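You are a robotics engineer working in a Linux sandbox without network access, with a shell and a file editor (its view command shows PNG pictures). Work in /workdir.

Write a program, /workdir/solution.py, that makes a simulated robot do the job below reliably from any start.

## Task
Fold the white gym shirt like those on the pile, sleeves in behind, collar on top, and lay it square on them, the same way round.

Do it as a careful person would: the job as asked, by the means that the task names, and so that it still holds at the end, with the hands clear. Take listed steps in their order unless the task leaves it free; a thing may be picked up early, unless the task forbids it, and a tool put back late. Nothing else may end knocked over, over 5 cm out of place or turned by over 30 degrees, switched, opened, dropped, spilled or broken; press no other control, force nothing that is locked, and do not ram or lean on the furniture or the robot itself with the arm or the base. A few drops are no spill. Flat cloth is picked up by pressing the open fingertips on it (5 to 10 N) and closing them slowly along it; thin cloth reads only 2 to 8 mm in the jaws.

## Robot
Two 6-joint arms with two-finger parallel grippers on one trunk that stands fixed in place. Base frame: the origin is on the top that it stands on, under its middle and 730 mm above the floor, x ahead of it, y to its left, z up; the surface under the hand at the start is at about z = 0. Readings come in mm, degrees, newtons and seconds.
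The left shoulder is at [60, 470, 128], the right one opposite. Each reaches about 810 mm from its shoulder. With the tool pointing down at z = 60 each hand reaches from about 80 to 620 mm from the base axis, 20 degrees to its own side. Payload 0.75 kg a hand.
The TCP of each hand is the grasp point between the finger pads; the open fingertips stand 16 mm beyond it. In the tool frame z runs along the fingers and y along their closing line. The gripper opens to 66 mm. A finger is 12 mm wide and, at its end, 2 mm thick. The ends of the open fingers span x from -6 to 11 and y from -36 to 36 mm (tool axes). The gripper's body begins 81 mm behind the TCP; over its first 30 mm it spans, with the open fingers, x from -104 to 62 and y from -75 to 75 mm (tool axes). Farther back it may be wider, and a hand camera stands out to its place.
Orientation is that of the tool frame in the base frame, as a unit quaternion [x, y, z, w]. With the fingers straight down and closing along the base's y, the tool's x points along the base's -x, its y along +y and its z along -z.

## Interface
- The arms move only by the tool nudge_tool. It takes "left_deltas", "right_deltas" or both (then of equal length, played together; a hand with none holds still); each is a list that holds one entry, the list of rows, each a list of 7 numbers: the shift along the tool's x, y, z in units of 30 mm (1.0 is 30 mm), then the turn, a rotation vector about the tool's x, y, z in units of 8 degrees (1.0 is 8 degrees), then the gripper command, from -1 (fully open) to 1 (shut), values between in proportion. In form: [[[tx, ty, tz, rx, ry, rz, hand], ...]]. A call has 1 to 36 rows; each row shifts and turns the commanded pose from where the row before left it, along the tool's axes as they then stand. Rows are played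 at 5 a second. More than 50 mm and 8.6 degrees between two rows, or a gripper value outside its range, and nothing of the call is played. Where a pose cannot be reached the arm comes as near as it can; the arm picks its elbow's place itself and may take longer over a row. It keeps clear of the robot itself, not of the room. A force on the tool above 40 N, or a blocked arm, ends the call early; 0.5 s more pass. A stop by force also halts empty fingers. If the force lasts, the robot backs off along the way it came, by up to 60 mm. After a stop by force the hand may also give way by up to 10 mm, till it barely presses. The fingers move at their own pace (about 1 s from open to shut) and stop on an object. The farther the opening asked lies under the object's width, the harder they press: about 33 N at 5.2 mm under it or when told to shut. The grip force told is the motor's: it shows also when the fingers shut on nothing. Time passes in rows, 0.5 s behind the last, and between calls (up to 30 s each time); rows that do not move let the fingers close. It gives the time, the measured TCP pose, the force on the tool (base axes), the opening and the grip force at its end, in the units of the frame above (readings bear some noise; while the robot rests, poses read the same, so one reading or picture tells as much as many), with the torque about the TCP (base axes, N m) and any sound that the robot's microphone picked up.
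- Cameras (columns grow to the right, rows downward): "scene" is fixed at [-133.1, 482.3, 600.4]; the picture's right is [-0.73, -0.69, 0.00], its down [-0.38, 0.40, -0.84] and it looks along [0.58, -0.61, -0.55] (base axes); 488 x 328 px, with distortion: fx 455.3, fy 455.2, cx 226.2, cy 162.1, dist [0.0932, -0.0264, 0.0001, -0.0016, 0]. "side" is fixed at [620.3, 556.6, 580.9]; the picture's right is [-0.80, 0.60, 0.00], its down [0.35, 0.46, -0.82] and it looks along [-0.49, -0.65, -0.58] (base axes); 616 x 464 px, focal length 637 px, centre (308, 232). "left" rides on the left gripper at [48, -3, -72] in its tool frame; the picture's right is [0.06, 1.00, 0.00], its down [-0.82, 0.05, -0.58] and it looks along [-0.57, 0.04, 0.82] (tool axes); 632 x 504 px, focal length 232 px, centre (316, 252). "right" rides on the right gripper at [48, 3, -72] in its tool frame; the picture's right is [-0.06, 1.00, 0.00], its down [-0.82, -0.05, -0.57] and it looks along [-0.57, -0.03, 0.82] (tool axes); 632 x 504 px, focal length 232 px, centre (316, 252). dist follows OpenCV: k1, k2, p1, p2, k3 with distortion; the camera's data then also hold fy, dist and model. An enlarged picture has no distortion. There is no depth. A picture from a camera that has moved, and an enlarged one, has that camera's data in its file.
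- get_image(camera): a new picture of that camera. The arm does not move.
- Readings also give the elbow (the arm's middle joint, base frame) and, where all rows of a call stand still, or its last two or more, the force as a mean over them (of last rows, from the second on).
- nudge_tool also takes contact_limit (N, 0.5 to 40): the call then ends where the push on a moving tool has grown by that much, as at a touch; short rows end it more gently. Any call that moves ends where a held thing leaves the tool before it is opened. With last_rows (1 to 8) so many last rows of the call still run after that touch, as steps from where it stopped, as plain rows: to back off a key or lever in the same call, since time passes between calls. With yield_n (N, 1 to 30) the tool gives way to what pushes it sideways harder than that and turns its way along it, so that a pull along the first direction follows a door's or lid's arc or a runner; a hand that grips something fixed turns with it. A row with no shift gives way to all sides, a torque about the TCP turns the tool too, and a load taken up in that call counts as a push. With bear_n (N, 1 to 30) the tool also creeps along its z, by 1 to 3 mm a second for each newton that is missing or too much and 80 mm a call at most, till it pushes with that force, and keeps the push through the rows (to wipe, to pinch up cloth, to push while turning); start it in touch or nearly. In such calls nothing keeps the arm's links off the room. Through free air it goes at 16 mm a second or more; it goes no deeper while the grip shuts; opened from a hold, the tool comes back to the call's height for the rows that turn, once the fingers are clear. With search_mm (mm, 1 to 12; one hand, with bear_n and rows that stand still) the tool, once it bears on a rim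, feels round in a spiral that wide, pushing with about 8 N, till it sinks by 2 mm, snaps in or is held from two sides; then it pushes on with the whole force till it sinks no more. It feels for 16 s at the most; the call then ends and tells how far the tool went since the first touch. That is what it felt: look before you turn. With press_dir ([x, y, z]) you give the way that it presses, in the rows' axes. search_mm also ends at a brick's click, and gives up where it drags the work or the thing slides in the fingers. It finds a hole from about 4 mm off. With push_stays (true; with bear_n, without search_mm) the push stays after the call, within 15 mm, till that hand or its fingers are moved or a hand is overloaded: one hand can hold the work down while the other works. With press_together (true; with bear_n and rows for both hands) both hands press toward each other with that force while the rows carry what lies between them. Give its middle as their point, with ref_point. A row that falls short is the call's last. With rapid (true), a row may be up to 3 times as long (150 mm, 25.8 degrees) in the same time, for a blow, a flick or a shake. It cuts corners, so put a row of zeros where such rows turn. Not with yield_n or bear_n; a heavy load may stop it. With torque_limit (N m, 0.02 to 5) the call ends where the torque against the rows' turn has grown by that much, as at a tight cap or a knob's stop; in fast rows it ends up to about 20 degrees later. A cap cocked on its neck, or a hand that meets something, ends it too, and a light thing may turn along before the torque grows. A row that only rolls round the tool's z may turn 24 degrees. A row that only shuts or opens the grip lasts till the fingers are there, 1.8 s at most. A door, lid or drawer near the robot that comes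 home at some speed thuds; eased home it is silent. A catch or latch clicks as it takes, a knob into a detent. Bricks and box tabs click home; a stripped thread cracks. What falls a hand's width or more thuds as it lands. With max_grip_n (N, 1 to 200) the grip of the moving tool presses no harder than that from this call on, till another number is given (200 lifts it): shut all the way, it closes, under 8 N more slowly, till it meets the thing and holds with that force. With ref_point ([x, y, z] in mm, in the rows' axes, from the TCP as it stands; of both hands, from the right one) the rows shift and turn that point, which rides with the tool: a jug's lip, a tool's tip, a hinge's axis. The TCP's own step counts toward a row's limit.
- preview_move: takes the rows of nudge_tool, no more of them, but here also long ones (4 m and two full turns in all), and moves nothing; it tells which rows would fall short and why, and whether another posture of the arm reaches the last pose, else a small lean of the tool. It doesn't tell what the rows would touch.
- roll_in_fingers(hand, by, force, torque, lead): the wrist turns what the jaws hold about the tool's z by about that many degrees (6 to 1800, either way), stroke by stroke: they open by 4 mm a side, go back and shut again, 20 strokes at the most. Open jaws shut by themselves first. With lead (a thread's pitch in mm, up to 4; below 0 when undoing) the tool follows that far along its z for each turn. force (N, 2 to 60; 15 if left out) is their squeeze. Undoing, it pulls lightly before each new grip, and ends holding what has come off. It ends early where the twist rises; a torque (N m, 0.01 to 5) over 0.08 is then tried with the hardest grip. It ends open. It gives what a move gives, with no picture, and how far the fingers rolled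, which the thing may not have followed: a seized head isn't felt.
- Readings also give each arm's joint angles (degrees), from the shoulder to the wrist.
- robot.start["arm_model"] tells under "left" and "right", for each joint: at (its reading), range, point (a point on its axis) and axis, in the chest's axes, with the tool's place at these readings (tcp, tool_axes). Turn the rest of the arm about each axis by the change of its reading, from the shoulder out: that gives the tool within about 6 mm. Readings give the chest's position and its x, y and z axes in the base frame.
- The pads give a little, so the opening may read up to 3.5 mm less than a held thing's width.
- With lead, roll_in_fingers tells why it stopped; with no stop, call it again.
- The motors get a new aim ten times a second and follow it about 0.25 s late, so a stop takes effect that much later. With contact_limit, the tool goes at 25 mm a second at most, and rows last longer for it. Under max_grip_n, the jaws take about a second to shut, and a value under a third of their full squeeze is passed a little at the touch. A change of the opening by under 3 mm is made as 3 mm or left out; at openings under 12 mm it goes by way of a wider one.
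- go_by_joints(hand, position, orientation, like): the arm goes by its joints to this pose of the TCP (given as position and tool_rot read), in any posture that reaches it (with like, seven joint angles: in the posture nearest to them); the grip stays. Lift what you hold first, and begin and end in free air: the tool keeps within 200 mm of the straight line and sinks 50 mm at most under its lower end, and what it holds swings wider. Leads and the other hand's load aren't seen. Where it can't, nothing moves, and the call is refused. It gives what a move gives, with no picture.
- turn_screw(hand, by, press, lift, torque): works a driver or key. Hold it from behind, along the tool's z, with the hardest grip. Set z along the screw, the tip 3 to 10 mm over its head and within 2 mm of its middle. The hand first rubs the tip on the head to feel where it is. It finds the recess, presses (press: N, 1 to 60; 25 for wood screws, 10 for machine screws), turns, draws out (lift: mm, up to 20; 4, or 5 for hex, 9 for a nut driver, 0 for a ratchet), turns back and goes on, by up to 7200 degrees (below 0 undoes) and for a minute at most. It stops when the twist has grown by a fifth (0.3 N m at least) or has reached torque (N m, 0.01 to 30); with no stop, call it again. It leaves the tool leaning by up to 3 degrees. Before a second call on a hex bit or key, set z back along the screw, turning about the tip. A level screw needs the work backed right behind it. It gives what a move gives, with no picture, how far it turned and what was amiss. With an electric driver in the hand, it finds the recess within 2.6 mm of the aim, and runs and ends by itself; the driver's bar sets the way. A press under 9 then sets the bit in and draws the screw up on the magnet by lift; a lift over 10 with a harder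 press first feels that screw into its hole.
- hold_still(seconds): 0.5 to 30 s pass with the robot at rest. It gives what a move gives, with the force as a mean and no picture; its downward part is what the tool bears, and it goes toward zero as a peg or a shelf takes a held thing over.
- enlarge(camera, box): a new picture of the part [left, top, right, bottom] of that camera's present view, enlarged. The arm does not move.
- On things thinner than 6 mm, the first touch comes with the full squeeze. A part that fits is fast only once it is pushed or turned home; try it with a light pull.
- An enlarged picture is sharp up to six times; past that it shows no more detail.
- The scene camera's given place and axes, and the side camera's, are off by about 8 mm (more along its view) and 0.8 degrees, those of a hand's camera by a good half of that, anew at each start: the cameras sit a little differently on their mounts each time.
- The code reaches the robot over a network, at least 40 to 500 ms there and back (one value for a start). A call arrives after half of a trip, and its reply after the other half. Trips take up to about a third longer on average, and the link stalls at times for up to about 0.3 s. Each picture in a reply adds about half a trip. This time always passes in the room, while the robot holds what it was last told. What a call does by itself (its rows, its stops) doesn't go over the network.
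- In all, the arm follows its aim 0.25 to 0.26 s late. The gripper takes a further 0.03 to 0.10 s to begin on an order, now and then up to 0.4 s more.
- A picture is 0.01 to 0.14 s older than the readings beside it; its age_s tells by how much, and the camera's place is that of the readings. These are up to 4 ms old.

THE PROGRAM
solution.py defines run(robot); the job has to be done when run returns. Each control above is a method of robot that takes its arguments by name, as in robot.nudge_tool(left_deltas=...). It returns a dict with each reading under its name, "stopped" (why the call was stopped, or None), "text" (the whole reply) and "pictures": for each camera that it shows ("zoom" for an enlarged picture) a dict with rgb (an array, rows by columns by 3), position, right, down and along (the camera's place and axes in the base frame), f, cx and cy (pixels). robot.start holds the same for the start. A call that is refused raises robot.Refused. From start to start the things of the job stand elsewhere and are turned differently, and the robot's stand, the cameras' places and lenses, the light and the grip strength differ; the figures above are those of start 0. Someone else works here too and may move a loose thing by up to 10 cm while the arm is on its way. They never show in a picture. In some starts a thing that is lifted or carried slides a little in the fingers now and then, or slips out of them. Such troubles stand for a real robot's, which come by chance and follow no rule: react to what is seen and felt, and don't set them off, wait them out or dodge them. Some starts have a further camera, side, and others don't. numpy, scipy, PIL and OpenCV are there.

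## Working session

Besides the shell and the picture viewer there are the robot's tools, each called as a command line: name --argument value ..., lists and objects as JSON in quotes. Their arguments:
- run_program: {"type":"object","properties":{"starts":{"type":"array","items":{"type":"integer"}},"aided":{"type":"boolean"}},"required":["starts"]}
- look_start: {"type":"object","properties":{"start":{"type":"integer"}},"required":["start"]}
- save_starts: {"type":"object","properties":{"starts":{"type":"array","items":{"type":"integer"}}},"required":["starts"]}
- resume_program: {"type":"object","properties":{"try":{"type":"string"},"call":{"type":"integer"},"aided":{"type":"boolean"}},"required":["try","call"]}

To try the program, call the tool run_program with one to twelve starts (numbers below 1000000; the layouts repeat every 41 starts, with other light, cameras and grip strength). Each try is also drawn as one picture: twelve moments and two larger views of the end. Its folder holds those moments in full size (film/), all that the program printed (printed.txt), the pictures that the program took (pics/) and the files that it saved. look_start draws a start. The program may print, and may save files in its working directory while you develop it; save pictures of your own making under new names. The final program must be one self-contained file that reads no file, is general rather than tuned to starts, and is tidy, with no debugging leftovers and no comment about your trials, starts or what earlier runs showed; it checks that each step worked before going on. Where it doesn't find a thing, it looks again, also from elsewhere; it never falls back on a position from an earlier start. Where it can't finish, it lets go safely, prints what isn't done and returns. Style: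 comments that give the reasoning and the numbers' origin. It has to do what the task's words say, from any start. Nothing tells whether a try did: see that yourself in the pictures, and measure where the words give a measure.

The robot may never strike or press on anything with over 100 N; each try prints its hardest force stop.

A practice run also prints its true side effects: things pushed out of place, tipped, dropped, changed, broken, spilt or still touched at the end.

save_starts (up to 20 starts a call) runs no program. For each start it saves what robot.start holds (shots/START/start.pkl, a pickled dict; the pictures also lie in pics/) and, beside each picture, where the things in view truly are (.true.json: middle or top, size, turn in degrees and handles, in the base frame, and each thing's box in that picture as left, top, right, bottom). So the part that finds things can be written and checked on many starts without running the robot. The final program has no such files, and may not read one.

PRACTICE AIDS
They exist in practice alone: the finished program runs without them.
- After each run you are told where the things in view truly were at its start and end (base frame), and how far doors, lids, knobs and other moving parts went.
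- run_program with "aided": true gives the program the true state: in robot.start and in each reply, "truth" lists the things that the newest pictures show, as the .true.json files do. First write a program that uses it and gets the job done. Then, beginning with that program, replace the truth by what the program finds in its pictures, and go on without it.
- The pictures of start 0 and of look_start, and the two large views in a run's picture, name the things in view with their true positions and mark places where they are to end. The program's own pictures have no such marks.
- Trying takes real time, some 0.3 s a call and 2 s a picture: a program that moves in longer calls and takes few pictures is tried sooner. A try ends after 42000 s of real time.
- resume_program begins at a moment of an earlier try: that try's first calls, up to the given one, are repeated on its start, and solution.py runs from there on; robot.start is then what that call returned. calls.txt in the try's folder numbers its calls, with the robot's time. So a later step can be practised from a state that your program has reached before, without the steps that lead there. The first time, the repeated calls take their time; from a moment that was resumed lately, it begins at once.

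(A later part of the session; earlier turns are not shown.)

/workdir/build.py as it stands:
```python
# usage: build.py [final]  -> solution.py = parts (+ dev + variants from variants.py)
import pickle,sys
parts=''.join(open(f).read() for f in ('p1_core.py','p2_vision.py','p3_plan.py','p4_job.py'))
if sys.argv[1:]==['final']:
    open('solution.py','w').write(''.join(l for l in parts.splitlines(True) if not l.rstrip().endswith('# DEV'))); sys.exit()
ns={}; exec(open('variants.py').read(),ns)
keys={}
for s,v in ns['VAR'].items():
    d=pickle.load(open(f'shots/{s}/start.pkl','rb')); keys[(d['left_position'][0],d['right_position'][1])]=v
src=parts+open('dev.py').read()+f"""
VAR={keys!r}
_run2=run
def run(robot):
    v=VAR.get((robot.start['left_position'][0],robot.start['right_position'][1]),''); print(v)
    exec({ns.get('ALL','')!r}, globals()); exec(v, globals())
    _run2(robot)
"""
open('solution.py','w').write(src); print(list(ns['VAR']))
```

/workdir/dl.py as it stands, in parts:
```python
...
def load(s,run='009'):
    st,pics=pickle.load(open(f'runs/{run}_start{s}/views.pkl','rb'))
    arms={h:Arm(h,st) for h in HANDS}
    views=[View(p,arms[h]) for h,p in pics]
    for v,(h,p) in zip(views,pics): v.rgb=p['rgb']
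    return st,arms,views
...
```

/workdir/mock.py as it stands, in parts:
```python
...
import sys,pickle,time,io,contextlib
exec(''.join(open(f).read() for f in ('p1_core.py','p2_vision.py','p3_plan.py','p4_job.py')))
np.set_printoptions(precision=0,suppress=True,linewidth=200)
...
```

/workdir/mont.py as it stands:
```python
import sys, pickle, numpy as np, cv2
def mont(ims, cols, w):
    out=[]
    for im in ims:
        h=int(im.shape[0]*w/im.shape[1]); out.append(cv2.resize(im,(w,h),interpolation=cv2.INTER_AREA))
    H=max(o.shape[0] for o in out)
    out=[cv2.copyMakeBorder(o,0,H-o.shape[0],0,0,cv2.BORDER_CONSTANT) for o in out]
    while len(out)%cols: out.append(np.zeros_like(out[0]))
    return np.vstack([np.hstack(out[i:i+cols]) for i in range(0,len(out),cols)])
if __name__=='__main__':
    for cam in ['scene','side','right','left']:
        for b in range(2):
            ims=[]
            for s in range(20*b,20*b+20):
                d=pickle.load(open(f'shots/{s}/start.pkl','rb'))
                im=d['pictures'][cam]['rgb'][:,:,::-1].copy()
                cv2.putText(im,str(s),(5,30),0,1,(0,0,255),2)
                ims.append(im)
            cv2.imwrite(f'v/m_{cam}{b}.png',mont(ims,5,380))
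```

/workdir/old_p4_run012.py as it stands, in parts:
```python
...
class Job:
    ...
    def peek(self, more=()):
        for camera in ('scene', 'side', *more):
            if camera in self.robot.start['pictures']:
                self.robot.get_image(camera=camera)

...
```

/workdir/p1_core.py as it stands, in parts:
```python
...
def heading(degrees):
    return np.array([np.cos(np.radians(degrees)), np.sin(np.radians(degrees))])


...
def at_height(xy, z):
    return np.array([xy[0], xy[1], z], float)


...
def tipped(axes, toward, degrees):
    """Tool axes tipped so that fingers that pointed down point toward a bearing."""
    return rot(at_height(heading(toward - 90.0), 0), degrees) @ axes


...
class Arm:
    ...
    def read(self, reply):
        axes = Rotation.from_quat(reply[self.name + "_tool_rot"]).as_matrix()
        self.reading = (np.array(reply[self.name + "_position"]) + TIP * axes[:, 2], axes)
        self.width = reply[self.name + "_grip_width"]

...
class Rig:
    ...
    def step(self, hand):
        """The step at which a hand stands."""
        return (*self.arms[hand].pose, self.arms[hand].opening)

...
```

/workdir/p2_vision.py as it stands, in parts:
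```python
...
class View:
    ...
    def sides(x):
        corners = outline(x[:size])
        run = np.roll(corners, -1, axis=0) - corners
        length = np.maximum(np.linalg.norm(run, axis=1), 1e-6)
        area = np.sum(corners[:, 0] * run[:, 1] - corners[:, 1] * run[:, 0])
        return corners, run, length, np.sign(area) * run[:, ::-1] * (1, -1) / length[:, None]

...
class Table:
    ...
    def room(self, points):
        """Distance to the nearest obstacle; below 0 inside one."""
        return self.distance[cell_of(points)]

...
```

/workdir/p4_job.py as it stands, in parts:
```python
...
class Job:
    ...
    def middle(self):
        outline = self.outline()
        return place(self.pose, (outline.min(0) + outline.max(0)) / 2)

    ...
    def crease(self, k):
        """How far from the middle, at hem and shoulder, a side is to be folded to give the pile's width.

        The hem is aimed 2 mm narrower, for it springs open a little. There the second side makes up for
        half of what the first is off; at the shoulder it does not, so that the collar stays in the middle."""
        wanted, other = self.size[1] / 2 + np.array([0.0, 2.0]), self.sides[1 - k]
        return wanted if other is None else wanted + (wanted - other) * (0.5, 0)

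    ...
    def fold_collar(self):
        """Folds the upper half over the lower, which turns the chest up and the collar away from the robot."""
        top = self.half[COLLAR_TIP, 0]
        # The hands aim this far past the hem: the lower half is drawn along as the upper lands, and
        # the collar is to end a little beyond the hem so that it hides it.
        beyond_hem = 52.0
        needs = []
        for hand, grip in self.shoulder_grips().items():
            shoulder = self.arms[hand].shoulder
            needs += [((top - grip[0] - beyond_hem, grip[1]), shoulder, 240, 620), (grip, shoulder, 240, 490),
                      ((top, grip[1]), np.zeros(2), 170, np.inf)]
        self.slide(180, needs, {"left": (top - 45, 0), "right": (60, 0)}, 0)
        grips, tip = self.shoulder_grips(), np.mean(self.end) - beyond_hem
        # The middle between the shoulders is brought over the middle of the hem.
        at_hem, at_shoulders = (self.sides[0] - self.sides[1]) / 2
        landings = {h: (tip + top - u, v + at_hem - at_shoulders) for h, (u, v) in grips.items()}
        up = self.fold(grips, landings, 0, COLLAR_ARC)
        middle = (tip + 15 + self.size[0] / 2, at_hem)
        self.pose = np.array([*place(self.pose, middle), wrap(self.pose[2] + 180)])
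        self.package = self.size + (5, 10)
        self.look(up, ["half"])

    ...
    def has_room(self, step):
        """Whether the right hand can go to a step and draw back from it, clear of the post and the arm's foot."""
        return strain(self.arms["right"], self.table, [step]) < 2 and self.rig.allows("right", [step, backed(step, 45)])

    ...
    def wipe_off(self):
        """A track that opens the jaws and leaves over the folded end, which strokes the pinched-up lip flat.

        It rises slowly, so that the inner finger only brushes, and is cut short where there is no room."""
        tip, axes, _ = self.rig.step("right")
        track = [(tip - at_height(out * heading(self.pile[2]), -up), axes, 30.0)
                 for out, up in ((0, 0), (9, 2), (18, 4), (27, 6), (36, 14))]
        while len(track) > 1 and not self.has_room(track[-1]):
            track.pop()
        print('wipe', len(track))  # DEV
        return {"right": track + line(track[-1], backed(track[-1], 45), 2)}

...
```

```bash
cd /workdir && grep -E "^(measure|fold|slide|PINCH|beside)" runs/058_start862265/log.txt | cut -c1-200; cat pk.py | head -8; python3 pk.py 058 862265+130009+431781 0123 4
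```

```text
slide [133.7  39.4  11.7] -> [ 343.1 -112.    90.8] {'left': array([375., 130.]), 'right': array([ 35., -10.])} 20
measure [ 343.1 -112.    90.8    0.     0.     0.     0.     0.     0. ] -> [ 337.  -114.5   89.4    0.     0.     0.     0.     0.     0. ] borne 1.00
fold left [569.  213.5   2. ] [313.5 216.   14. ] yaw -59 lean 9 roll 35 +0 slack 11 head 31
fold right [470.5 -97.8   2. ] [383.1 -96.9  14. ] yaw 89 lean 11 roll 35 +0 slack 17 head 43
PINCH {'left': 3.2, 'right': 3.4}
measure [ 337.  -114.5   89.4    0.     0.     0.     0.    89.5   91.5] -> [ 342.6 -116.1   88.6    0.     5.     0.     0.    99.7   84.1] borne 0.98
fold left [121.9 219.7   2. ] [379.9 213.4  14. ] yaw 90 lean 4 roll 35 +0 slack 23 head 50
fold right [209.8 -94.8   2. ] [306.9 -97.2  14. ] yaw -90 lean 4 roll 35 +0 slack 25 head 50
PINCH {'left': 3.2, 'right': 3.0}
measure [ 342.6 -116.1   88.6    0.     5.    84.4   91.5   99.7   84.1] -> [ 339.2 -125.7   90.5    6.1    5.7   81.4   88.6  103.1   86.3] borne 1.00
slide [ 339.2 -125.7   90.5] -> [588.   12.5 183.1] {'left': array([405.,   0.]), 'right': array([75.,  0.])} 24
measure [588.   12.5 183.1   6.1   5.7  81.4  88.6 103.1  86.3] -> [587.4  -1.8 180.1  10.8   7.1  86.   87.5 105.3  86.7] borne 0.98
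fold right [179.2 -77.4   2. ] [586.7 -77.7  24. ] yaw -89 lean 20 roll 0 +20 slack 8 head 43
fold left [179.   72.6   2. ] [586.4  94.3  24. ] yaw 89 lean 20 roll 0 +20 slack 10 head 43
PINCH {'right': 2.8, 'left': 3.0}
measure [505.8   7.8   0.1] [224.2 189. ] -> [506.9   2.8  -0.5 222.2 193.3] borne 0.98
measure [506.9   2.8  -0.5] [222.2 193.3] -> [505.4  20.3   5.4 221.4 195.3] borne 1.00
beside [-88.8 351. ] -1.691923994159339
measure [ 642.2 -330.5    8.8] [221.4 195.3] -> [ 640.8 -322.9   10.   216.7  187.6] borne 0.90
beside [ 5.3 -6. ] 3.061411392493085
PINCH {'right': 3.6}
# pk.py RUN starts  -> rectified package: after fold, after iron, after slide, at end
import sys,pickle,re
exec(''.join(open(f).read() for f in ('p1_core.py','p2_vision.py')))
from mont import mont
run=sys.argv[1]; ims=[]
for s in sys.argv[2].split('+'):
    st,err,pics=pickle.load(open(f'runs/{run}_start{s}/views.pkl','rb'))
    arms={h:Arm(h,st) for h in HANDS}
```

View /workdir/v/show.png

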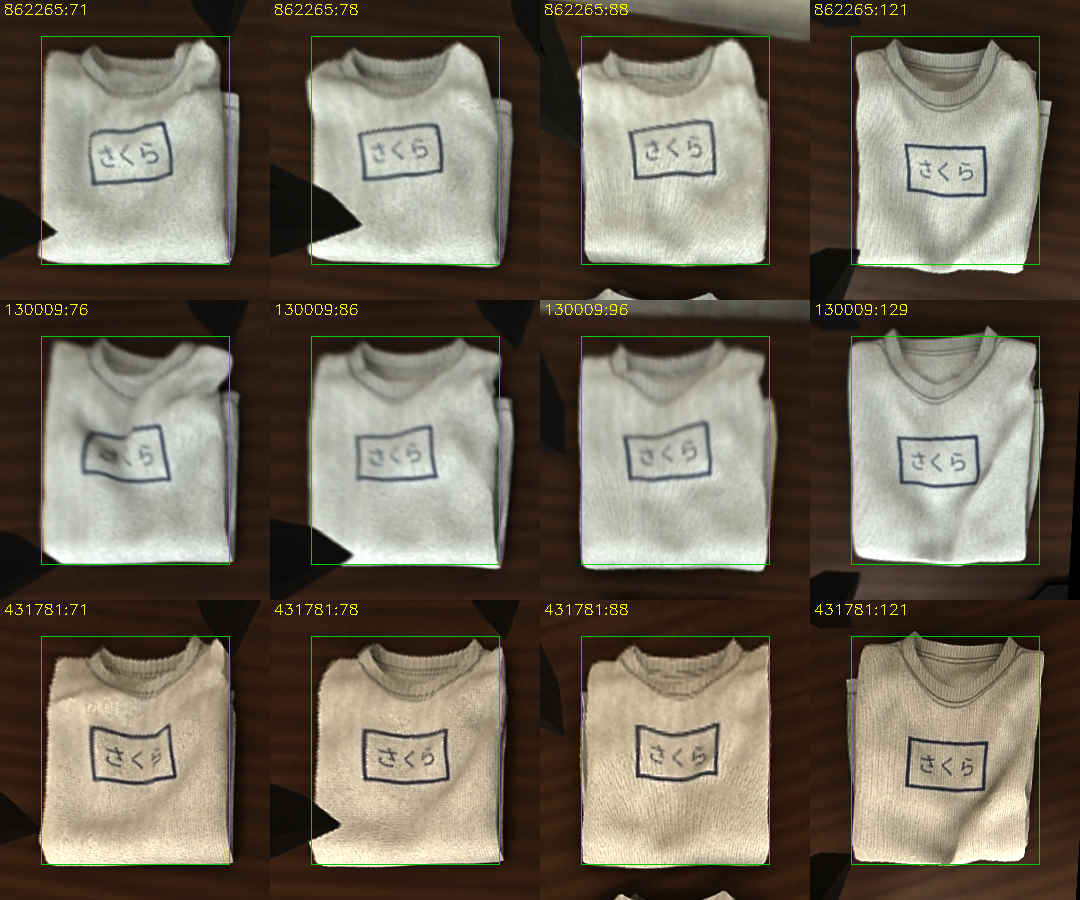

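```bash
cd /workdir && python3 - <<'E'
import numpy as np
np.set_printoptions(precision=2,suppress=True,linewidth=150)
R=np.load('v/peek.npy'); R=R[~np.isnan(R).any(1)]
h0,s0,h1,s1=R[:,8:].T
d=((h0-h1)-(s0-s1))/2; w=(h0+h1)-(s0+s1)
pl=R[:,1]-R[:,2]; pr=R[:,5]-R[:,6]
for name,y in (('asym',pr-pl),('sum',pr+pl),('max',np.maximum(pl,pr)),('L',pl),('R',pr)):
    A=np.c_[np.ones(len(d)),d,w]; c=np.linalg.lstsq(A,y,rcond=None)[0]
    se=np.sqrt(np.diag(np.linalg.inv(A.T@A)))*np.std(y-A@c)
    print(name,'mean %.1f sd %.1f'%(y.mean(),y.std()),c,'+-',se,'res %.1f'%np.std(y-A@c))
    A=np.c_[np.ones(len(d)),R[:,8:]-R[:,8:].mean(0)]; c=np.linalg.lstsq(A,y,rcond=None)[0]; print('      ',c,'res %.1f'%np.std(y-A@c))
print(d.mean(),d.std(),w.mean(),w.std())
E
```

```text
asym mean 0.3 sd 7.3 [-0.69 -0.67  0.08] +- [1.28 0.21 0.1 ] res 6.6
       [ 0.33 -0.12  0.52  0.42 -0.43] res 6.5
sum mean 6.2 sd 5.4 [ 3.53 -0.1   0.27] +- [0.92 0.15 0.07] res 4.7
       [ 6.23  0.17 -0.35  0.13 -0.63] res 4.4
max mean 5.8 sd 4.6 [ 4.11 -0.15  0.17] +- [0.82 0.13 0.06] res 4.2
       [ 5.83  0.05 -0.2   0.08 -0.5 ] res 4.0
L mean 3.0 sd 4.2 [2.11 0.28 0.09] +- [0.76 0.12 0.06] res 3.9
       [ 2.95  0.14 -0.44 -0.15 -0.1 ] res 3.8
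R mean 3.3 sd 4.9 [ 1.42 -0.38  0.18] +- [0.81 0.13 0.06] res 4.2
       [ 3.28  0.03  0.09  0.27 -0.53] res 4.1
-0.2663793103448269 4.291444856871861 9.88448275862069 9.174511200437006
```

```bash
cd /workdir && ls runs/058_start635766 runs/058_start635766/film; grep -h "^wipe" runs/04[2-7]_*/log.txt runs/05[4-8]_*/log.txt | sort | uniq -c; grep -l "^wipe [1-4]" runs/04[2-7]_*/log.txt runs/05[4-8]_*/log.txt | sed 's/.*start//; s/\/.*//' | awk '{printf "%s(%d) ", $1, $1%41}'
```

```text
runs/058_start635766:
calls.txt
film
film.png
log.txt
pics
printed.txt
solution.py
views.pkl

runs/058_start635766/film:
00_0s.png
01_11s.png
02_34s.png
03_47s.png
04_61s.png
05_71s.png
06_94s.png
07_112s.png
08_126s.png
09_142s.png
10_167s.png
11_176s.png
      4 wipe 3
     43 wipe 5
298336(20) 298336(20) 635766(20) 86952(32) 
```

View /workdir/runs/058_start635766/film.png

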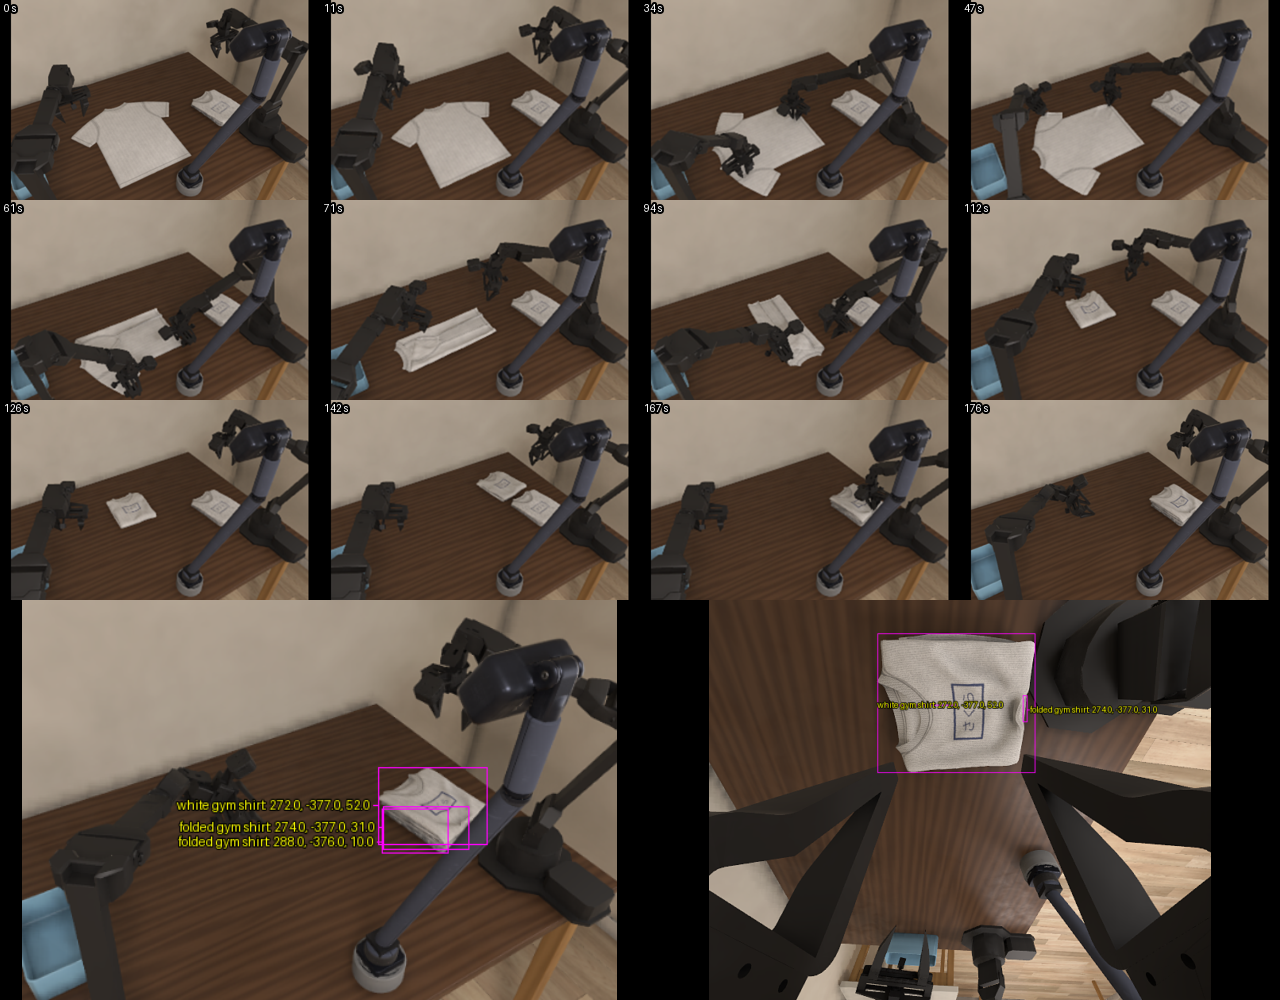

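```bash
cd /workdir && cp p4_job.py old_p4_run058.py && python3 - <<'E'
s=open('p4_job.py').read()
def rep(old,new):
    global s
    assert s.count(old)==1,old; s=s.replace(old,new)
rep("""        The hem is aimed 2 mm narrower, for it springs open a little. There the second side makes up for
        half of what the first is off; at the shoulder it does not, so that the collar stays in the middle.\"\"\"
        wanted, other = self.size[1] / 2 + np.array([0.0, 2.0]), self.sides[1 - k]
""","""        The hem is aimed 5 mm narrower, for it springs open that far. There the second side makes up for
        half of what the first is off; at the shoulder it does not, so that the collar stays in the middle.\"\"\"
        wanted, other = self.size[1] / 2 + np.array([-3.0, 2.0]), self.sides[1 - k]
""")
rep("""        # The middle between the shoulders is brought over the middle of the hem.
        at_hem, at_shoulders = (self.sides[0] - self.sides[1]) / 2
        landings = {h: (tip + top - u, v + at_hem - at_shoulders) for h, (u, v) in grips.items()}
""","""        # The middle between the shoulders is brought over the middle of the hem. Rounded creases are
        # seen to a few mm only, so 0.7 of the offset between the two is taken for real.
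        at_hem, at_shoulders = (self.sides[0] - self.sides[1]) / 2
        landings = {h: (tip + top - u, v + 0.7 * (at_hem - at_shoulders)) for h, (u, v) in grips.items()}
""")
rep("""        It rises slowly, so that the inner finger only brushes, and is cut short where there is no room.\"\"\"
        tip, axes, _ = self.rig.step("right")
        track = [(tip - at_height(out * heading(self.pile[2]), -up), axes, 30.0)
                 for out, up in ((0, 0), (9, 2), (18, 4), (27, 6), (36, 14))]
        while""","""        It rises slowly, so that the inner finger only brushes. Where the wrist has no room, the fingers
        swing on without it; that dips the inner one by a quarter of a mm per degree, which is made good.\"\"\"
        tip, axes, _ = self.rig.step("right")
        for swing in (0, 0.2, 0.4):     # degrees per mm
            track = [(tip - at_height(out * heading(self.pile[2]), -up - swing * out / 4),
                      tipped(axes, self.pile[2], -swing * out), 30.0)
                     for out, up in ((0, 0), (9, 2), (18, 4), (27, 6), (36, 14))]
            if self.has_room(track[-1]):
                break
        while""")
rep("print('wipe', len(track))","print('wipe', len(track), swing)")
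open('p4_job.py','w').write(s)
E
sed -n 1,66p mock.py | cut -c1-180; timeout 500 python3 mock.py | grep -E "^(==|wipe|nearest|Not)" | paste -sd' ' | sed 's/==/\n/g' | grep -v "wipe 5 0 *$"
```

```text
# kinematic dry run of the job on surveyed layouts
import sys,pickle,time,io,contextlib
exec(''.join(open(f).read() for f in ('p1_core.py','p2_vision.py','p3_plan.py','p4_job.py')))
np.set_printoptions(precision=0,suppress=True,linewidth=200)
SV=pickle.load(open('v/survey.pkl','rb'))
import glob,json
for n in range(40):
    if n in SV: continue
    th={}
    for f in glob.glob(f'shots/{n}/pics/*.true.json'):
        for t in json.load(open(f))['things']: th[(t['name'],tuple(t['centre']))]=t
    t=[t for t in th.values() if 'neck' in t][0]; oc=np.array(t['own_corners'])[:,:2]; o=(oc[0]+oc[1])/2
    p=max((t for t in th.values() if t['name'].startswith('folded')),key=lambda t:t['centre'][2]); bk=[t for t in th.values() if 'basket' in t['name']][0]['centre']
    top=plan_mask(np.array([(-60,-560),(735,-560),(735,660),(-60,660.)])); fx=np.where(top,0,600.)
    fx[plan_mask(np.array([(-100,-55),(100,-55),(100,55),(-100,55.)])+bk[:2])]=80; fx[np.linalg.norm(PLAN_POINTS,axis=2)<55]=600
    for y in (470,-470): fx[np.linalg.norm(PLAN_POINTS-(60,y),axis=2)<110]=80
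    SV[n]=(np.r_[o,bearing((oc[2]+oc[3])/2-o)],T_SHIRT,np.r_[p['centre'][:2],p['yaw']+90],np.array([221,180.]),fx,top,None)
SVT=plan_mask(np.array([(-60,-560),(735,-560),(735,660),(-60,660.)]))[:,100].sum()
class Bot:
    class Refused(Exception): pass
    def __init__(s,st):
        s.start=dict(st); s.p={h:(np.array(st[h+'_position'],float),Rotation.from_quat(st[h+'_tool_rot']).as_matrix()) for h in HANDS}; s.t=0; s.arms={h:Arm(h,st) for h in HANDS}; 
    def preview_move(s,right_deltas):
        p,R=s.p['right']; bad=False; assert len(right_deltas[0])<=36
        for r in right_deltas[0]:
            r=np.array(r); p,R=(p+R@r[:3]*30,R@cv2.Rodrigues(np.radians(r[3:6]*8))[0]); t=p+16*R[:,2]
            o=t[:2]-(60,-470); d=np.linalg.norm(o); o=o/d; tilt=np.degrees(np.arcsin(R[:2,2]@o)); rad=min(abs(R[:2,1]@o)*1.3,1)
            lim=np.interp(t[2],(15,60),[rad*np.interp(tilt,(-20,-10,0,15,30),a)+(1-rad)*np.interp(tilt,(-20,-10,0,15,30),b) for a,b in (((147,158,169,205,229),(114,124,137,175,213)
            bad|=d<lim
        s.t+=.3
        return {'text':'fall short' if bad else 'ok'}
    def nudge_tool(s,**kw):
        rows={h:kw[h+'_deltas'][0] for h in HANDS if h+'_deltas' in kw}; n=len(next(iter(rows.values()))); assert n<=36 and all(len(r)==n for r in rows.values())
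        sl={h:99 for h in HANDS}; gap=999; hg=999; head=999; post=999
        for k in range(n):
            for h,r in rows.items():
                r=np.array(r[k]); assert np.linalg.norm(r[:3])*30<=50*(1+2*('rapid' in kw)) and np.linalg.norm(r[3:6])*8<=8.6*(1+2*('rapid' in kw)),(h,k,r)
                p,R=s.p[h]; s.p[h]=(p+R@r[:3]*30,R@cv2.Rodrigues(np.radians(r[3:6]*8))[0])
            T={h:(s.p[h][0]+16*s.p[h][1][:,2],s.p[h][1]) for h in HANDS}
            for h in rows:
                sl[h]=min(sl[h],s.arms[h].slack(*T[h]))
                if s.job.table is not None: head=min(head,s.job.table.headroom(*T[h]))
                post=min(post,np.linalg.norm(s.arms[h].spine(T[h])[:,:2],axis=1).min())
            gap=min(gap,np.linalg.norm(s.arms['left'].spine(T['left'])[:,None]-s.arms['right'].spine(T['right']),axis=2).min()); hg=min(hg,hand_gap(T['left'],T['right']))
        s.t+=n*.2+.8
        bad=min(sl.values())<0 or gap<170 or hg<0 or head<-30 or post<110
        if bad or V: print('   %s call rows %d slack %.0f %.0f gap %.0f handgap %.0f head %.0f post %.0f t=%.0f'%('!!' if bad else '  ',n,sl['left'],sl['right'],gap,hg,head,post,s.
        if 'bear_n' in kw:
            for h in rows: p,R=s.p[h]; s.p[h]=(p+R[:,2]*(p[2]+16*R[2,2]-2-abs(R[2,1])*max(0,(1-rows[h][-1][6])*16.5))/-R[2,2],R)
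        o={'stopped':None,'text':''}
        for h in HANDS: o.update({h+'_position':s.p[h][0],h+'_tool_rot':Rotation.from_matrix(s.p[h][1]).as_quat(),h+'_grip_width':3.})
        return o
def survey(self):
    for stop in SURVEY: self.rig.travel({h: (np.array(tip, float), tool(yaw, lean), OPEN) for h, (tip, yaw, lean) in stop.items()})
    self.pose,self.half,self.pile,self.size,fixed,top,_=SV[s]
    fixed=np.where(~top&(PLAN_POINTS[...,0]<680),1.,fixed)
    fixed=fixed.copy()
    bk=[t for f in glob.glob(f'shots/{s}/pics/*.true.json') for t in json.load(open(f))['things'] if 'basket' in t['name']][0]['centre']; far=bk[0]+438
    if top[:,100].sum()==SVT: top=plan_mask(np.array([(-60,-620),(far,-620),(far,660),(-60,660.)])); fixed=np.where((fixed==80)|(PLAN_POINTS[...,0]<200)&(fixed==600),fixed,np.where
    self.table=Table.__new__(Table); self.table.far=far; self.table.fixed=fixed; self.table.top=top; self.table.set_pile(place(self.pile, pile_outline(self.half, *self.size)))
class FV:
    cloth=table=None
    def sample(s,a,b): return np.zeros(1)
def lap(self):
    self.pile_seen=(0,0)
    self.rig.travel({'right':self.over_pile()})

 3 nearest -106.1922869291454 -12 0 wipe 4 0.4 
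 8 nearest -106.0 0 0 wipe 5 0.2 
 20 nearest -82.0 -12 24 wipe 4 0.4 
 27 nearest -106.0 0 0 wipe 4 0.4 
 32 nearest -106.42591684541766 0 0 wipe 5 0.4 
```

```bash
cd /workdir && sed -i 's/for swing in (0, 0.2, 0.4):     # degrees per mm/for swing in (0, 0.3, 0.6):     # degrees per mm/' p4_job.py && python3 mock.py 3,20,27,32 | grep -E "^(==|wipe|nearest|Not|   !!)"; python3 build.py; python3 - <<'E'
import random
random.seed(5901)
print([41*random.randrange(100,24000)+l for l in (20,32,3,27,20,32,35,39,0,34,29,17)])
E
```

```text
== 3
   !! call rows 8 slack 18 -5 gap 235 handgap 32 head 83 post 378 t=101
   !! call rows 3 slack 13 -12 gap 221 handgap 41 head 53 post 446 t=103
   !! call rows 9 slack 13 -12 gap 221 handgap 41 head 53 post 446 t=105
   !! call rows 4 slack 13 -5 gap 226 handgap 46 head 34 post 448 t=107
nearest -106.1922869291454 -12 0
wipe 5 0.6
== 20
   !! call rows 3 slack 15 -1 gap 221 handgap 41 head 53 post 443 t=103
   !! call rows 9 slack 15 -1 gap 221 handgap 41 head 53 post 443 t=106
nearest -82.0 -12 24
wipe 4 0.6
== 27
   !! call rows 3 slack 15 -1 gap 221 handgap 41 head 53 post 443 t=103
   !! call rows 9 slack 15 -1 gap 221 handgap 41 head 53 post 443 t=105
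nearest -106.0 0 0
wipe 5 0.6
== 32
   !! call rows 8 slack 21 -20 gap 234 handgap 32 head 82 post 371 t=99
   !! call rows 3 slack 17 -20 gap 226 handgap 42 head 52 post 438 t=101
   !! call rows 9 slack 17 -20 gap 226 handgap 42 head 52 post 438 t=103
   !! call rows 4 slack 16 -20 gap 230 handgap 47 head 33 post 439 t=105
   !! call rows 11 slack 23 -0 gap 288 handgap 80 head 64 post 361 t=108
nearest -106.42591684541766 0 0
wipe 5 0.3
[]
[177714, 319012, 776584, 325321, 478572, 493139, 455135, 377157, 572196, 654230, 259764, 130233]
```

```bash
cd /workdir && grep -il "reach\|stopped" runs/05[4-8]_*/log.txt runs/047_*/log.txt; grep -n "reach\|stopped" dev.py | cut -c1-220; grep -A42 "^PINCH {'right'.*'left'" runs/058_start86952/log.txt | grep -v "#" | tail -22 | cut -c1-150
```

```text
runs/054_start298336/log.txt
runs/056_start298336/log.txt
runs/058_start635766/log.txt
21:                  *[l for l in r['text'].split('\n') if l.split(':')[0] not in r or l.startswith('stopped')])
      l tip [589.5 105.2  21.8] err [-0.1  1.  -2.2] rot [ 0.4  0.3 -0.2] F [-11.    4.2   0.3] w 4.0
      l tip [378.5 153.  239.1] err [  4.1  -0.7 -11. ] rot [0.4 0.7 0.2] F [ 4.6 -4.   2.5] w 65.7
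      r tip [ 382.1 -123.   238.5] err [  2.3  -1.9 -11.5] rot [-0.5 -0.1  0.2] F [4.8 5.6 2.5] w 65.7
measure [508.2  18.9  -1.4] [226.7 192.5] -> [506.   14.8  -4.1 212.6 194. ] borne 0.94
      l tip [559.8  90.5  63. ] err [-1.4  3.7 12.9] rot [-0.2 -0.6  0.2] F [-10.7   7.4  -1.4] w 44.6
      r tip [546.3 -64.2  59.9] err [-4.2  0.2  9.8] rot [-0.2  0.1 -0.1] F [-9.1 -5.4 -0.3] w 44.6
      l tip [559.7  69.4  20. ] err [-0.2  1.  -0.5] rot [-0.  -0.2 -0.3] F [-10.    6.4   0.5] w 44.6
      r tip [555.2 -47.5  20.9] err [ 3.4 -1.6  0.4] rot [-0.  -0.3 -0. ] F [-10.1  -6.6   0.7] w 44.6
      l tip [562.9  60.5  13.1] err [ 3.1 -9.  -6.8] rot [-0.6 -0.7  0.2] F [-9.5  6.3  5.7] w 44.6
      r tip [558.7 -37.2  12.8] err [ 3.5 10.3 -8.1] rot [ 0.6 -0.5 -0.2] F [-9.  -8.1  4.4] w 44.6
      l tip [555.1  76.6  12.5] err [ -7.  -18.5  -0.7] rot [-1.5  0.3 -0.9] F [  9.5 -11.3   9. ] w 44.6
      r tip [546.2 -57.2  11.4] err [-3.8 15.5 -1.5] rot [ 1.6 -0.2  0.6] F [10.1 11.3  8.9] w 44.6
      l tip [381.1 152.4 235.8] err [  8.1   1.8 -14.2] rot [2.3 1.  0.8] F [ 5.1 -4.9  3.1] w 65.7
      r tip [ 384.4 -126.1  236.2] err [  6.9  -1.1 -13.6] rot [-1.9  1.  -0.1] F [5.3 5.5 3. ] w 65.7
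measure [506.   14.8  -4.1] [212.6 194. ] -> [511.6  34.3  -1.  219.5 196.9] borne 0.96
      l tip [299.7 329.5 226.6] err [-0.3 -0.5  6.6] rot [-0.7 -0.8 -0. ] F [ 3.9 -3.2  2.3] w 65.7
      r tip [ 176.8 -184.8  289.7] err [ 0.1  1.7 -0.2] rot [-0.1 -1.  -0.2] F [2.3 5.9 3.2] w 65.7
      r tip [ 173.  -186.8  290.5] err [-3.7 -0.3  0.5] rot [-0.1  0.  -0.3] F [0.3 2.9 2.1] w 65.7
pile [ 171.7 -195.2  -30.4] -> [ 174.4 -200.3  -29.2]
lack -275.690235628473
beside [-70.6 369.3] 28.159173347253727
      r tip [459.7   9.4  80.1] err [-1.8  0.5 11.9] rot [ 0.6 -0.   0.1] F [1.  1.6 2.1] w 57.7
```

run_program --starts '[177714,319012,776584,325321,478572,493139,455135,377157,572196,654230,259764,130233]'

```text
start 177714: the program ran to its end; ended at 158 s after 126 calls; force stops 0; side effects: none; picture: runs/059_start177714/film.png
truly, at the start (base frame, mm): white gym shirt middle [344.0, 62.0, 2.0], its own corners (two of the hem, then the upper outer ends) [[106.0, -95.0, 2.0], [120.0, 238.0, 2.0], [470.0, 309.0, 3.0], [448.0, -195.0, 3.0]], the middle of its top edge [547.0, 53.0, 2.0], 100% lying open; folded gym shirt middle [274.0, -377.0, 31.0], turned -79.0 degrees; folded gym shirt middle [288.0, -376.0, 10.0], turned -82.0 degrees; peg basket middle [362.0, 520.0, 35.0], turned -90.0 degrees
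truly, at the end (base frame, mm): white gym shirt middle [261.0, -374.0, 54.0], its own corners (two of the hem, then the upper outer ends) [[332.0, -336.0, 50.0], [344.0, -387.0, 50.0], [283.0, -324.0, 50.0], [302.0, -381.0, 51.0]], the middle of its top edge [377.0, -354.0, 43.0], 27% lying open; folded gym shirt middle [274.0, -377.0, 31.0], turned -79.0 degrees; folded gym shirt middle [288.0, -376.0, 10.0], turned -82.0 degrees

start 319012: the program ran to its end; ended at 172 s after 125 calls; force stops 0; side effects: none; picture: runs/059_start319012/film.png
truly, at the start (base frame, mm): white gym shirt middle [380.0, 185.0, 2.0], its own corners (two of the hem, then the upper outer ends) [[195.0, -33.0, 2.0], [115.0, 290.0, 2.0], [431.0, 457.0, 3.0], [552.0, -33.0, 3.0]], the middle of its top edge [577.0, 233.0, 2.0], 100% lying open; folded gym shirt middle [168.0, -194.0, 31.0], turned -120.0 degrees; folded gym shirt middle [171.0, -202.0, 10.0], turned -122.0 degrees; peg basket middle [312.0, 570.0, 35.0], turned -90.0 degrees
truly, at the end (base frame, mm): white gym shirt middle [158.0, -193.0, 53.0], its own corners (two of the hem, then the upper outer ends) [[246.0, -217.0, 51.0], [203.0, -274.0, 50.0], [202.0, -175.0, 50.0], [177.0, -255.0, 56.0]], the middle of its top edge [255.0, -245.0, 43.0], 28% lying open; folded gym shirt middle [172.0, -202.0, 31.0], turned -118.0 degrees; folded gym shirt middle [173.0, -206.0, 10.0], turned -123.0 degrees; peg basket middle [312.0, 570.0, 35.0], turned -90.0 degrees

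start 776584: the program ran to its end; ended at 189 s after 122 calls; force stops 0; side effects: none; picture: runs/059_start776584/film.png
truly, at the start (base frame, mm): white gym shirt middle [386.0, 15.0, 2.0], its own corners (two of the hem, then the upper outer ends) [[177.0, -179.0, 2.0], [136.0, 151.0, 2.0], [469.0, 279.0, 3.0], [531.0, -221.0, 3.0]], the middle of its top edge [587.0, 40.0, 2.0], 100% lying open; folded gym shirt middle [328.0, -445.0, 31.0], turned -98.0 degrees; peg basket middle [312.0, 470.0, 35.0], turned -90.0 degrees; folded gym shirt middle [337.0, -460.0, 10.0], turned -100.0 degrees
truly, at the end (base frame, mm): white gym shirt middle [321.0, -446.0, 54.0], its own corners (two of the hem, then the upper outer ends) [[399.0, -421.0, 50.0], [390.0, -492.0, 52.0], [333.0, -463.0, 49.0], [357.0, -503.0, 55.0]], the middle of its top edge [433.0, -481.0, 43.0], 28% lying open; folded gym shirt middle [328.0, -445.0, 31.0], turned -98.0 degrees; folded gym shirt middle [337.0, -460.0, 10.0], turned -100.0 degrees

start 325321: the program ran to its end; ended at 162 s after 122 calls; force stops 0; side effects: none; picture: runs/059_start325321/film.png
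truly, at the start (base frame, mm): white gym shirt middle [311.0, 72.0, 2.0], its own corners (two of the hem, then the upper outer ends) [[72.0, -83.0, 2.0], [88.0, 249.0, 2.0], [438.0, 318.0, 3.0], [413.0, -186.0, 3.0]], the middle of its top edge [514.0, 62.0, 2.0], 100% lying open; folded gym shirt middle [315.0, -386.0, 31.0], turned -80.0 degrees; folded gym shirt middle [328.0, -385.0, 10.0], turned -83.0 degrees; peg basket middle [312.0, 470.0, 35.0], turned -90.0 degrees
truly, at the end (base frame, mm): white gym shirt middle [305.0, -391.0, 54.0], its own corners (two of the hem, then the upper outer ends) [[390.0, -338.0, 50.0], [387.0, -419.0, 50.0], [318.0, -383.0, 47.0], [354.0, -434.0, 56.0]], the middle of its top edge [421.0, -380.0, 43.0], 28% lying open; folded gym shirt middle [315.0, -386.0, 31.0], turned -80.0 degrees; folded gym shirt middle [328.0, -385.0, 10.0], turned -83.0 degrees; peg basket middle [312.0, 470.0, 35.0], turned -90.0 degrees

start 478572: the program ran to its end; ended at 200 s after 110 calls; force stops 0; side effects: gym shirt is still touched; picture: runs/059_start478572/film.png
truly, at the start (base frame, mm): white gym shirt middle [344.0, 62.0, 2.0], its own corners (two of the hem, then the upper outer ends) [[106.0, -95.0, 2.0], [120.0, 238.0, 2.0], [470.0, 309.0, 3.0], [448.0, -195.0, 3.0]], the middle of its top edge [547.0, 53.0, 2.0], 100% lying open; folded gym shirt middle [274.0, -377.0, 31.0], turned -79.0 degrees; folded gym shirt middle [288.0, -376.0, 10.0], turned -82.0 degrees; peg basket middle [362.0, 520.0, 35.0], turned -90.0 degrees
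truly, at the end (base frame, mm): white gym shirt middle [-29.0, -326.0, 18.0], its own corners (two of the hem, then the upper outer ends) [[-103.0, -361.0, 26.0], [-106.0, -309.0, 5.0], [-50.0, -348.0, 10.0], [-64.0, -293.0, 14.0]], the middle of its top edge [-135.0, -344.0, -10.0], 21% lying open; folded gym shirt middle [274.0, -377.0, 31.0], turned -79.0 degrees; folded gym shirt middle [288.0, -376.0, 10.0], turned -82.0 degrees; peg basket middle [362.0, 520.0, 35.0], turned -90.0 degrees

start 493139: the program ran to its end; ended at 186 s after 124 calls; force stops 0; side effects: none; picture: runs/059_start493139/film.png
truly, at the start (base frame, mm): white gym shirt middle [380.0, 185.0, 2.0], its own corners (two of the hem, then the upper outer ends) [[195.0, -33.0, 2.0], [115.0, 290.0, 2.0], [431.0, 457.0, 3.0], [552.0, -33.0, 3.0]], the middle of its top edge [577.0, 233.0, 2.0], 100% lying open; folded gym shirt middle [168.0, -194.0, 31.0], turned -120.0 degrees; folded gym shirt middle [171.0, -202.0, 10.0], turned -122.0 degrees; peg basket middle [312.0, 570.0, 35.0], turned -90.0 degrees
truly, at the end (base frame, mm): white gym shirt middle [164.0, -193.0, 53.0], its own corners (two of the hem, then the upper outer ends) [[253.0, -217.0, 51.0], [215.0, -270.0, 50.0], [219.0, -181.0, 50.0], [168.0, -255.0, 56.0]], the middle of its top edge [258.0, -253.0, 43.0], 28% lying open; folded gym shirt middle [171.0, -199.0, 31.0], turned -119.0 degrees; folded gym shirt middle [172.0, -204.0, 10.0], turned -123.0 degrees; peg basket middle [312.0, 570.0, 35.0], turned -90.0 degrees

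start 455135: the program ran to its end; ended at 181 s after 122 calls; force stops 0; side effects: none; picture: runs/059_start455135/film.png
truly, at the start (base frame, mm): white gym shirt middle [365.0, 84.0, 2.0], its own corners (two of the hem, then the upper outer ends) [[169.0, -123.0, 2.0], [106.0, 204.0, 2.0], [430.0, 354.0, 3.0], [525.0, -142.0, 3.0]], the middle of its top edge [564.0, 123.0, 2.0], 100% lying open; folded gym shirt middle [386.0, -349.0, 31.0], turned -83.0 degrees; folded gym shirt middle [400.0, -351.0, 10.0], turned -86.0 degrees; peg basket middle [362.0, 520.0, 35.0], turned -90.0 degrees
truly, at the end (base frame, mm): white gym shirt middle [372.0, -349.0, 55.0], its own corners (two of the hem, then the upper outer ends) [[453.0, -299.0, 51.0], [442.0, -362.0, 52.0], [406.0, -289.0, 51.0], [410.0, -367.0, 54.0]], the middle of its top edge [486.0, -350.0, 43.0], 27% lying open; folded gym shirt middle [386.0, -349.0, 31.0], turned -83.0 degrees; folded gym shirt middle [400.0, -351.0, 10.0], turned -86.0 degrees

start 377157: the program ran to its end; ended at 172 s after 122 calls; force stops 0; side effects: none; picture: runs/059_start377157/film.png
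truly, at the start (base frame, mm): white gym shirt middle [401.0, 69.0, 2.0], its own corners (two of the hem, then the upper outer ends) [[178.0, -109.0, 2.0], [161.0, 224.0, 2.0], [503.0, 327.0, 3.0], [529.0, -177.0, 3.0]], the middle of its top edge [604.0, 80.0, 2.0], 100% lying open; folded gym shirt middle [321.0, -321.0, 31.0], turned -92.0 degrees; folded gym shirt middle [331.0, -331.0, 10.0], turned -94.0 degrees; peg basket middle [312.0, 470.0, 35.0], turned -90.0 degrees
truly, at the end (base frame, mm): white gym shirt middle [308.0, -320.0, 52.0], its own corners (two of the hem, then the upper outer ends) [[383.0, -287.0, 50.0], [375.0, -361.0, 50.0], [352.0, -267.0, 52.0], [347.0, -377.0, 57.0]], the middle of its top edge [434.0, -327.0, 43.0], 30% lying open; folded gym shirt middle [321.0, -321.0, 31.0], turned -92.0 degrees; folded gym shirt middle [331.0, -331.0, 10.0], turned -94.0 degrees; peg basket middle [312.0, 470.0, 35.0], turned -90.0 degrees

start 572196: the program ran to its end; ended at 177 s after 122 calls; force stops 0; side effects: none; picture: runs/059_start572196/film.png
truly, at the start (base frame, mm): white gym shirt middle [366.0, 122.0, 2.0], its own corners (two of the hem, then the upper outer ends) [[137.0, -47.0, 2.0], [133.0, 286.0, 2.0], [478.0, 376.0, 3.0], [484.0, -129.0, 3.0]], the middle of its top edge [569.0, 125.0, 2.0], 100% lying open; folded gym shirt middle [324.0, -340.0, 31.0], turned -93.0 degrees; folded gym shirt middle [334.0, -351.0, 10.0], turned -95.0 degrees; peg basket middle [362.0, 520.0, 35.0], turned -90.0 degrees
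truly, at the end (base frame, mm): white gym shirt middle [317.0, -339.0, 54.0], its own corners (two of the hem, then the upper outer ends) [[409.0, -326.0, 55.0], [398.0, -380.0, 50.0], [304.0, -363.0, 49.0], [352.0, -393.0, 57.0]], the middle of its top edge [423.0, -346.0, 43.0], 27% lying open; folded gym shirt middle [324.0, -340.0, 31.0], turned -93.0 degrees; folded gym shirt middle [334.0, -351.0, 10.0], turned -95.0 degrees; peg basket middle [362.0, 520.0, 35.0], turned -90.0 degrees

start 654230: the program ran to its end; ended at 175 s after 127 calls; force stops 0; side effects: none; picture: runs/059_start654230/film.png
truly, at the start (base frame, mm): white gym shirt middle [378.0, 128.0, 2.0], its own corners (two of the hem, then the upper outer ends) [[140.0, -30.0, 2.0], [153.0, 303.0, 2.0], [503.0, 376.0, 3.0], [483.0, -129.0, 3.0]], the middle of its top edge [581.0, 120.0, 2.0], 100% lying open; folded gym shirt middle [211.0, -167.0, 31.0], turned -68.0 degrees; folded gym shirt middle [224.0, -169.0, 10.0], turned -71.0 degrees; peg basket middle [362.0, 570.0, 35.0], turned -90.0 degrees
truly, at the end (base frame, mm): white gym shirt middle [202.0, -172.0, 54.0], its own corners (two of the hem, then the upper outer ends) [[273.0, -116.0, 53.0], [289.0, -196.0, 52.0], [227.0, -111.0, 51.0], [253.0, -200.0, 54.0]], the middle of its top edge [311.0, -144.0, 43.0], 28% lying open; folded gym shirt middle [211.0, -167.0, 31.0], turned -68.0 degrees; folded gym shirt middle [224.0, -169.0, 10.0], turned -71.0 degrees; peg basket middle [362.0, 570.0, 35.0], turned -90.0 degrees

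start 259764: the program ran to its end; ended at 188 s after 122 calls; force stops 0; side effects: none; picture: runs/059_start259764/film.png
truly, at the start (base frame, mm): white gym shirt middle [339.0, 84.0, 2.0], its own corners (two of the hem, then the upper outer ends) [[87.0, -49.0, 2.0], [132.0, 281.0, 2.0], [487.0, 319.0, 3.0], [419.0, -181.0, 3.0]], the middle of its top edge [540.0, 57.0, 2.0], 100% lying open; peg basket middle [362.0, 520.0, 35.0], turned -90.0 degrees; folded gym shirt middle [401.0, -396.0, 31.0], turned -62.0 degrees; folded gym shirt middle [413.0, -401.0, 10.0], turned -65.0 degrees
truly, at the end (base frame, mm): white gym shirt middle [384.0, -399.0, 53.0], its own corners (two of the hem, then the upper outer ends) [[433.0, -326.0, 50.0], [465.0, -400.0, 50.0], [399.0, -348.0, 50.0], [443.0, -421.0, 56.0]], the middle of its top edge [492.0, -345.0, 43.0], 30% lying open; folded gym shirt middle [401.0, -396.0, 31.0], turned -62.0 degrees; folded gym shirt middle [413.0, -401.0, 10.0], turned -65.0 degrees

start 130233: the program ran to its end; ended at 179 s after 122 calls; force stops 0; side effects: none; picture: runs/059_start130233/film.png
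truly, at the start (base frame, mm): white gym shirt middle [290.0, 126.0, 2.0], its own corners (two of the hem, then the upper outer ends) [[83.0, -70.0, 2.0], [38.0, 260.0, 2.0], [370.0, 391.0, 3.0], [437.0, -109.0, 3.0]], the middle of its top edge [491.0, 153.0, 2.0], 100% lying open; peg basket middle [312.0, 570.0, 35.0], turned -90.0 degrees; folded gym shirt middle [139.0, -260.0, 31.0], turned -98.0 degrees; folded gym shirt middle [148.0, -276.0, 10.0], turned -101.0 degrees
truly, at the end (base frame, mm): white gym shirt middle [127.0, -257.0, 53.0], its own corners (two of the hem, then the upper outer ends) [[226.0, -244.0, 51.0], [207.0, -310.0, 51.0], [166.0, -215.0, 50.0], [145.0, -284.0, 51.0]], the middle of its top edge [228.0, -289.0, 48.0], 27% lying open; folded gym shirt middle [139.0, -260.0, 31.0], turned -98.0 degrees; folded gym shirt middle [148.0, -276.0, 10.0], turned -101.0 degrees; peg basket middle [312.0, 570.0, 35.0], turned -90.0 degrees
```

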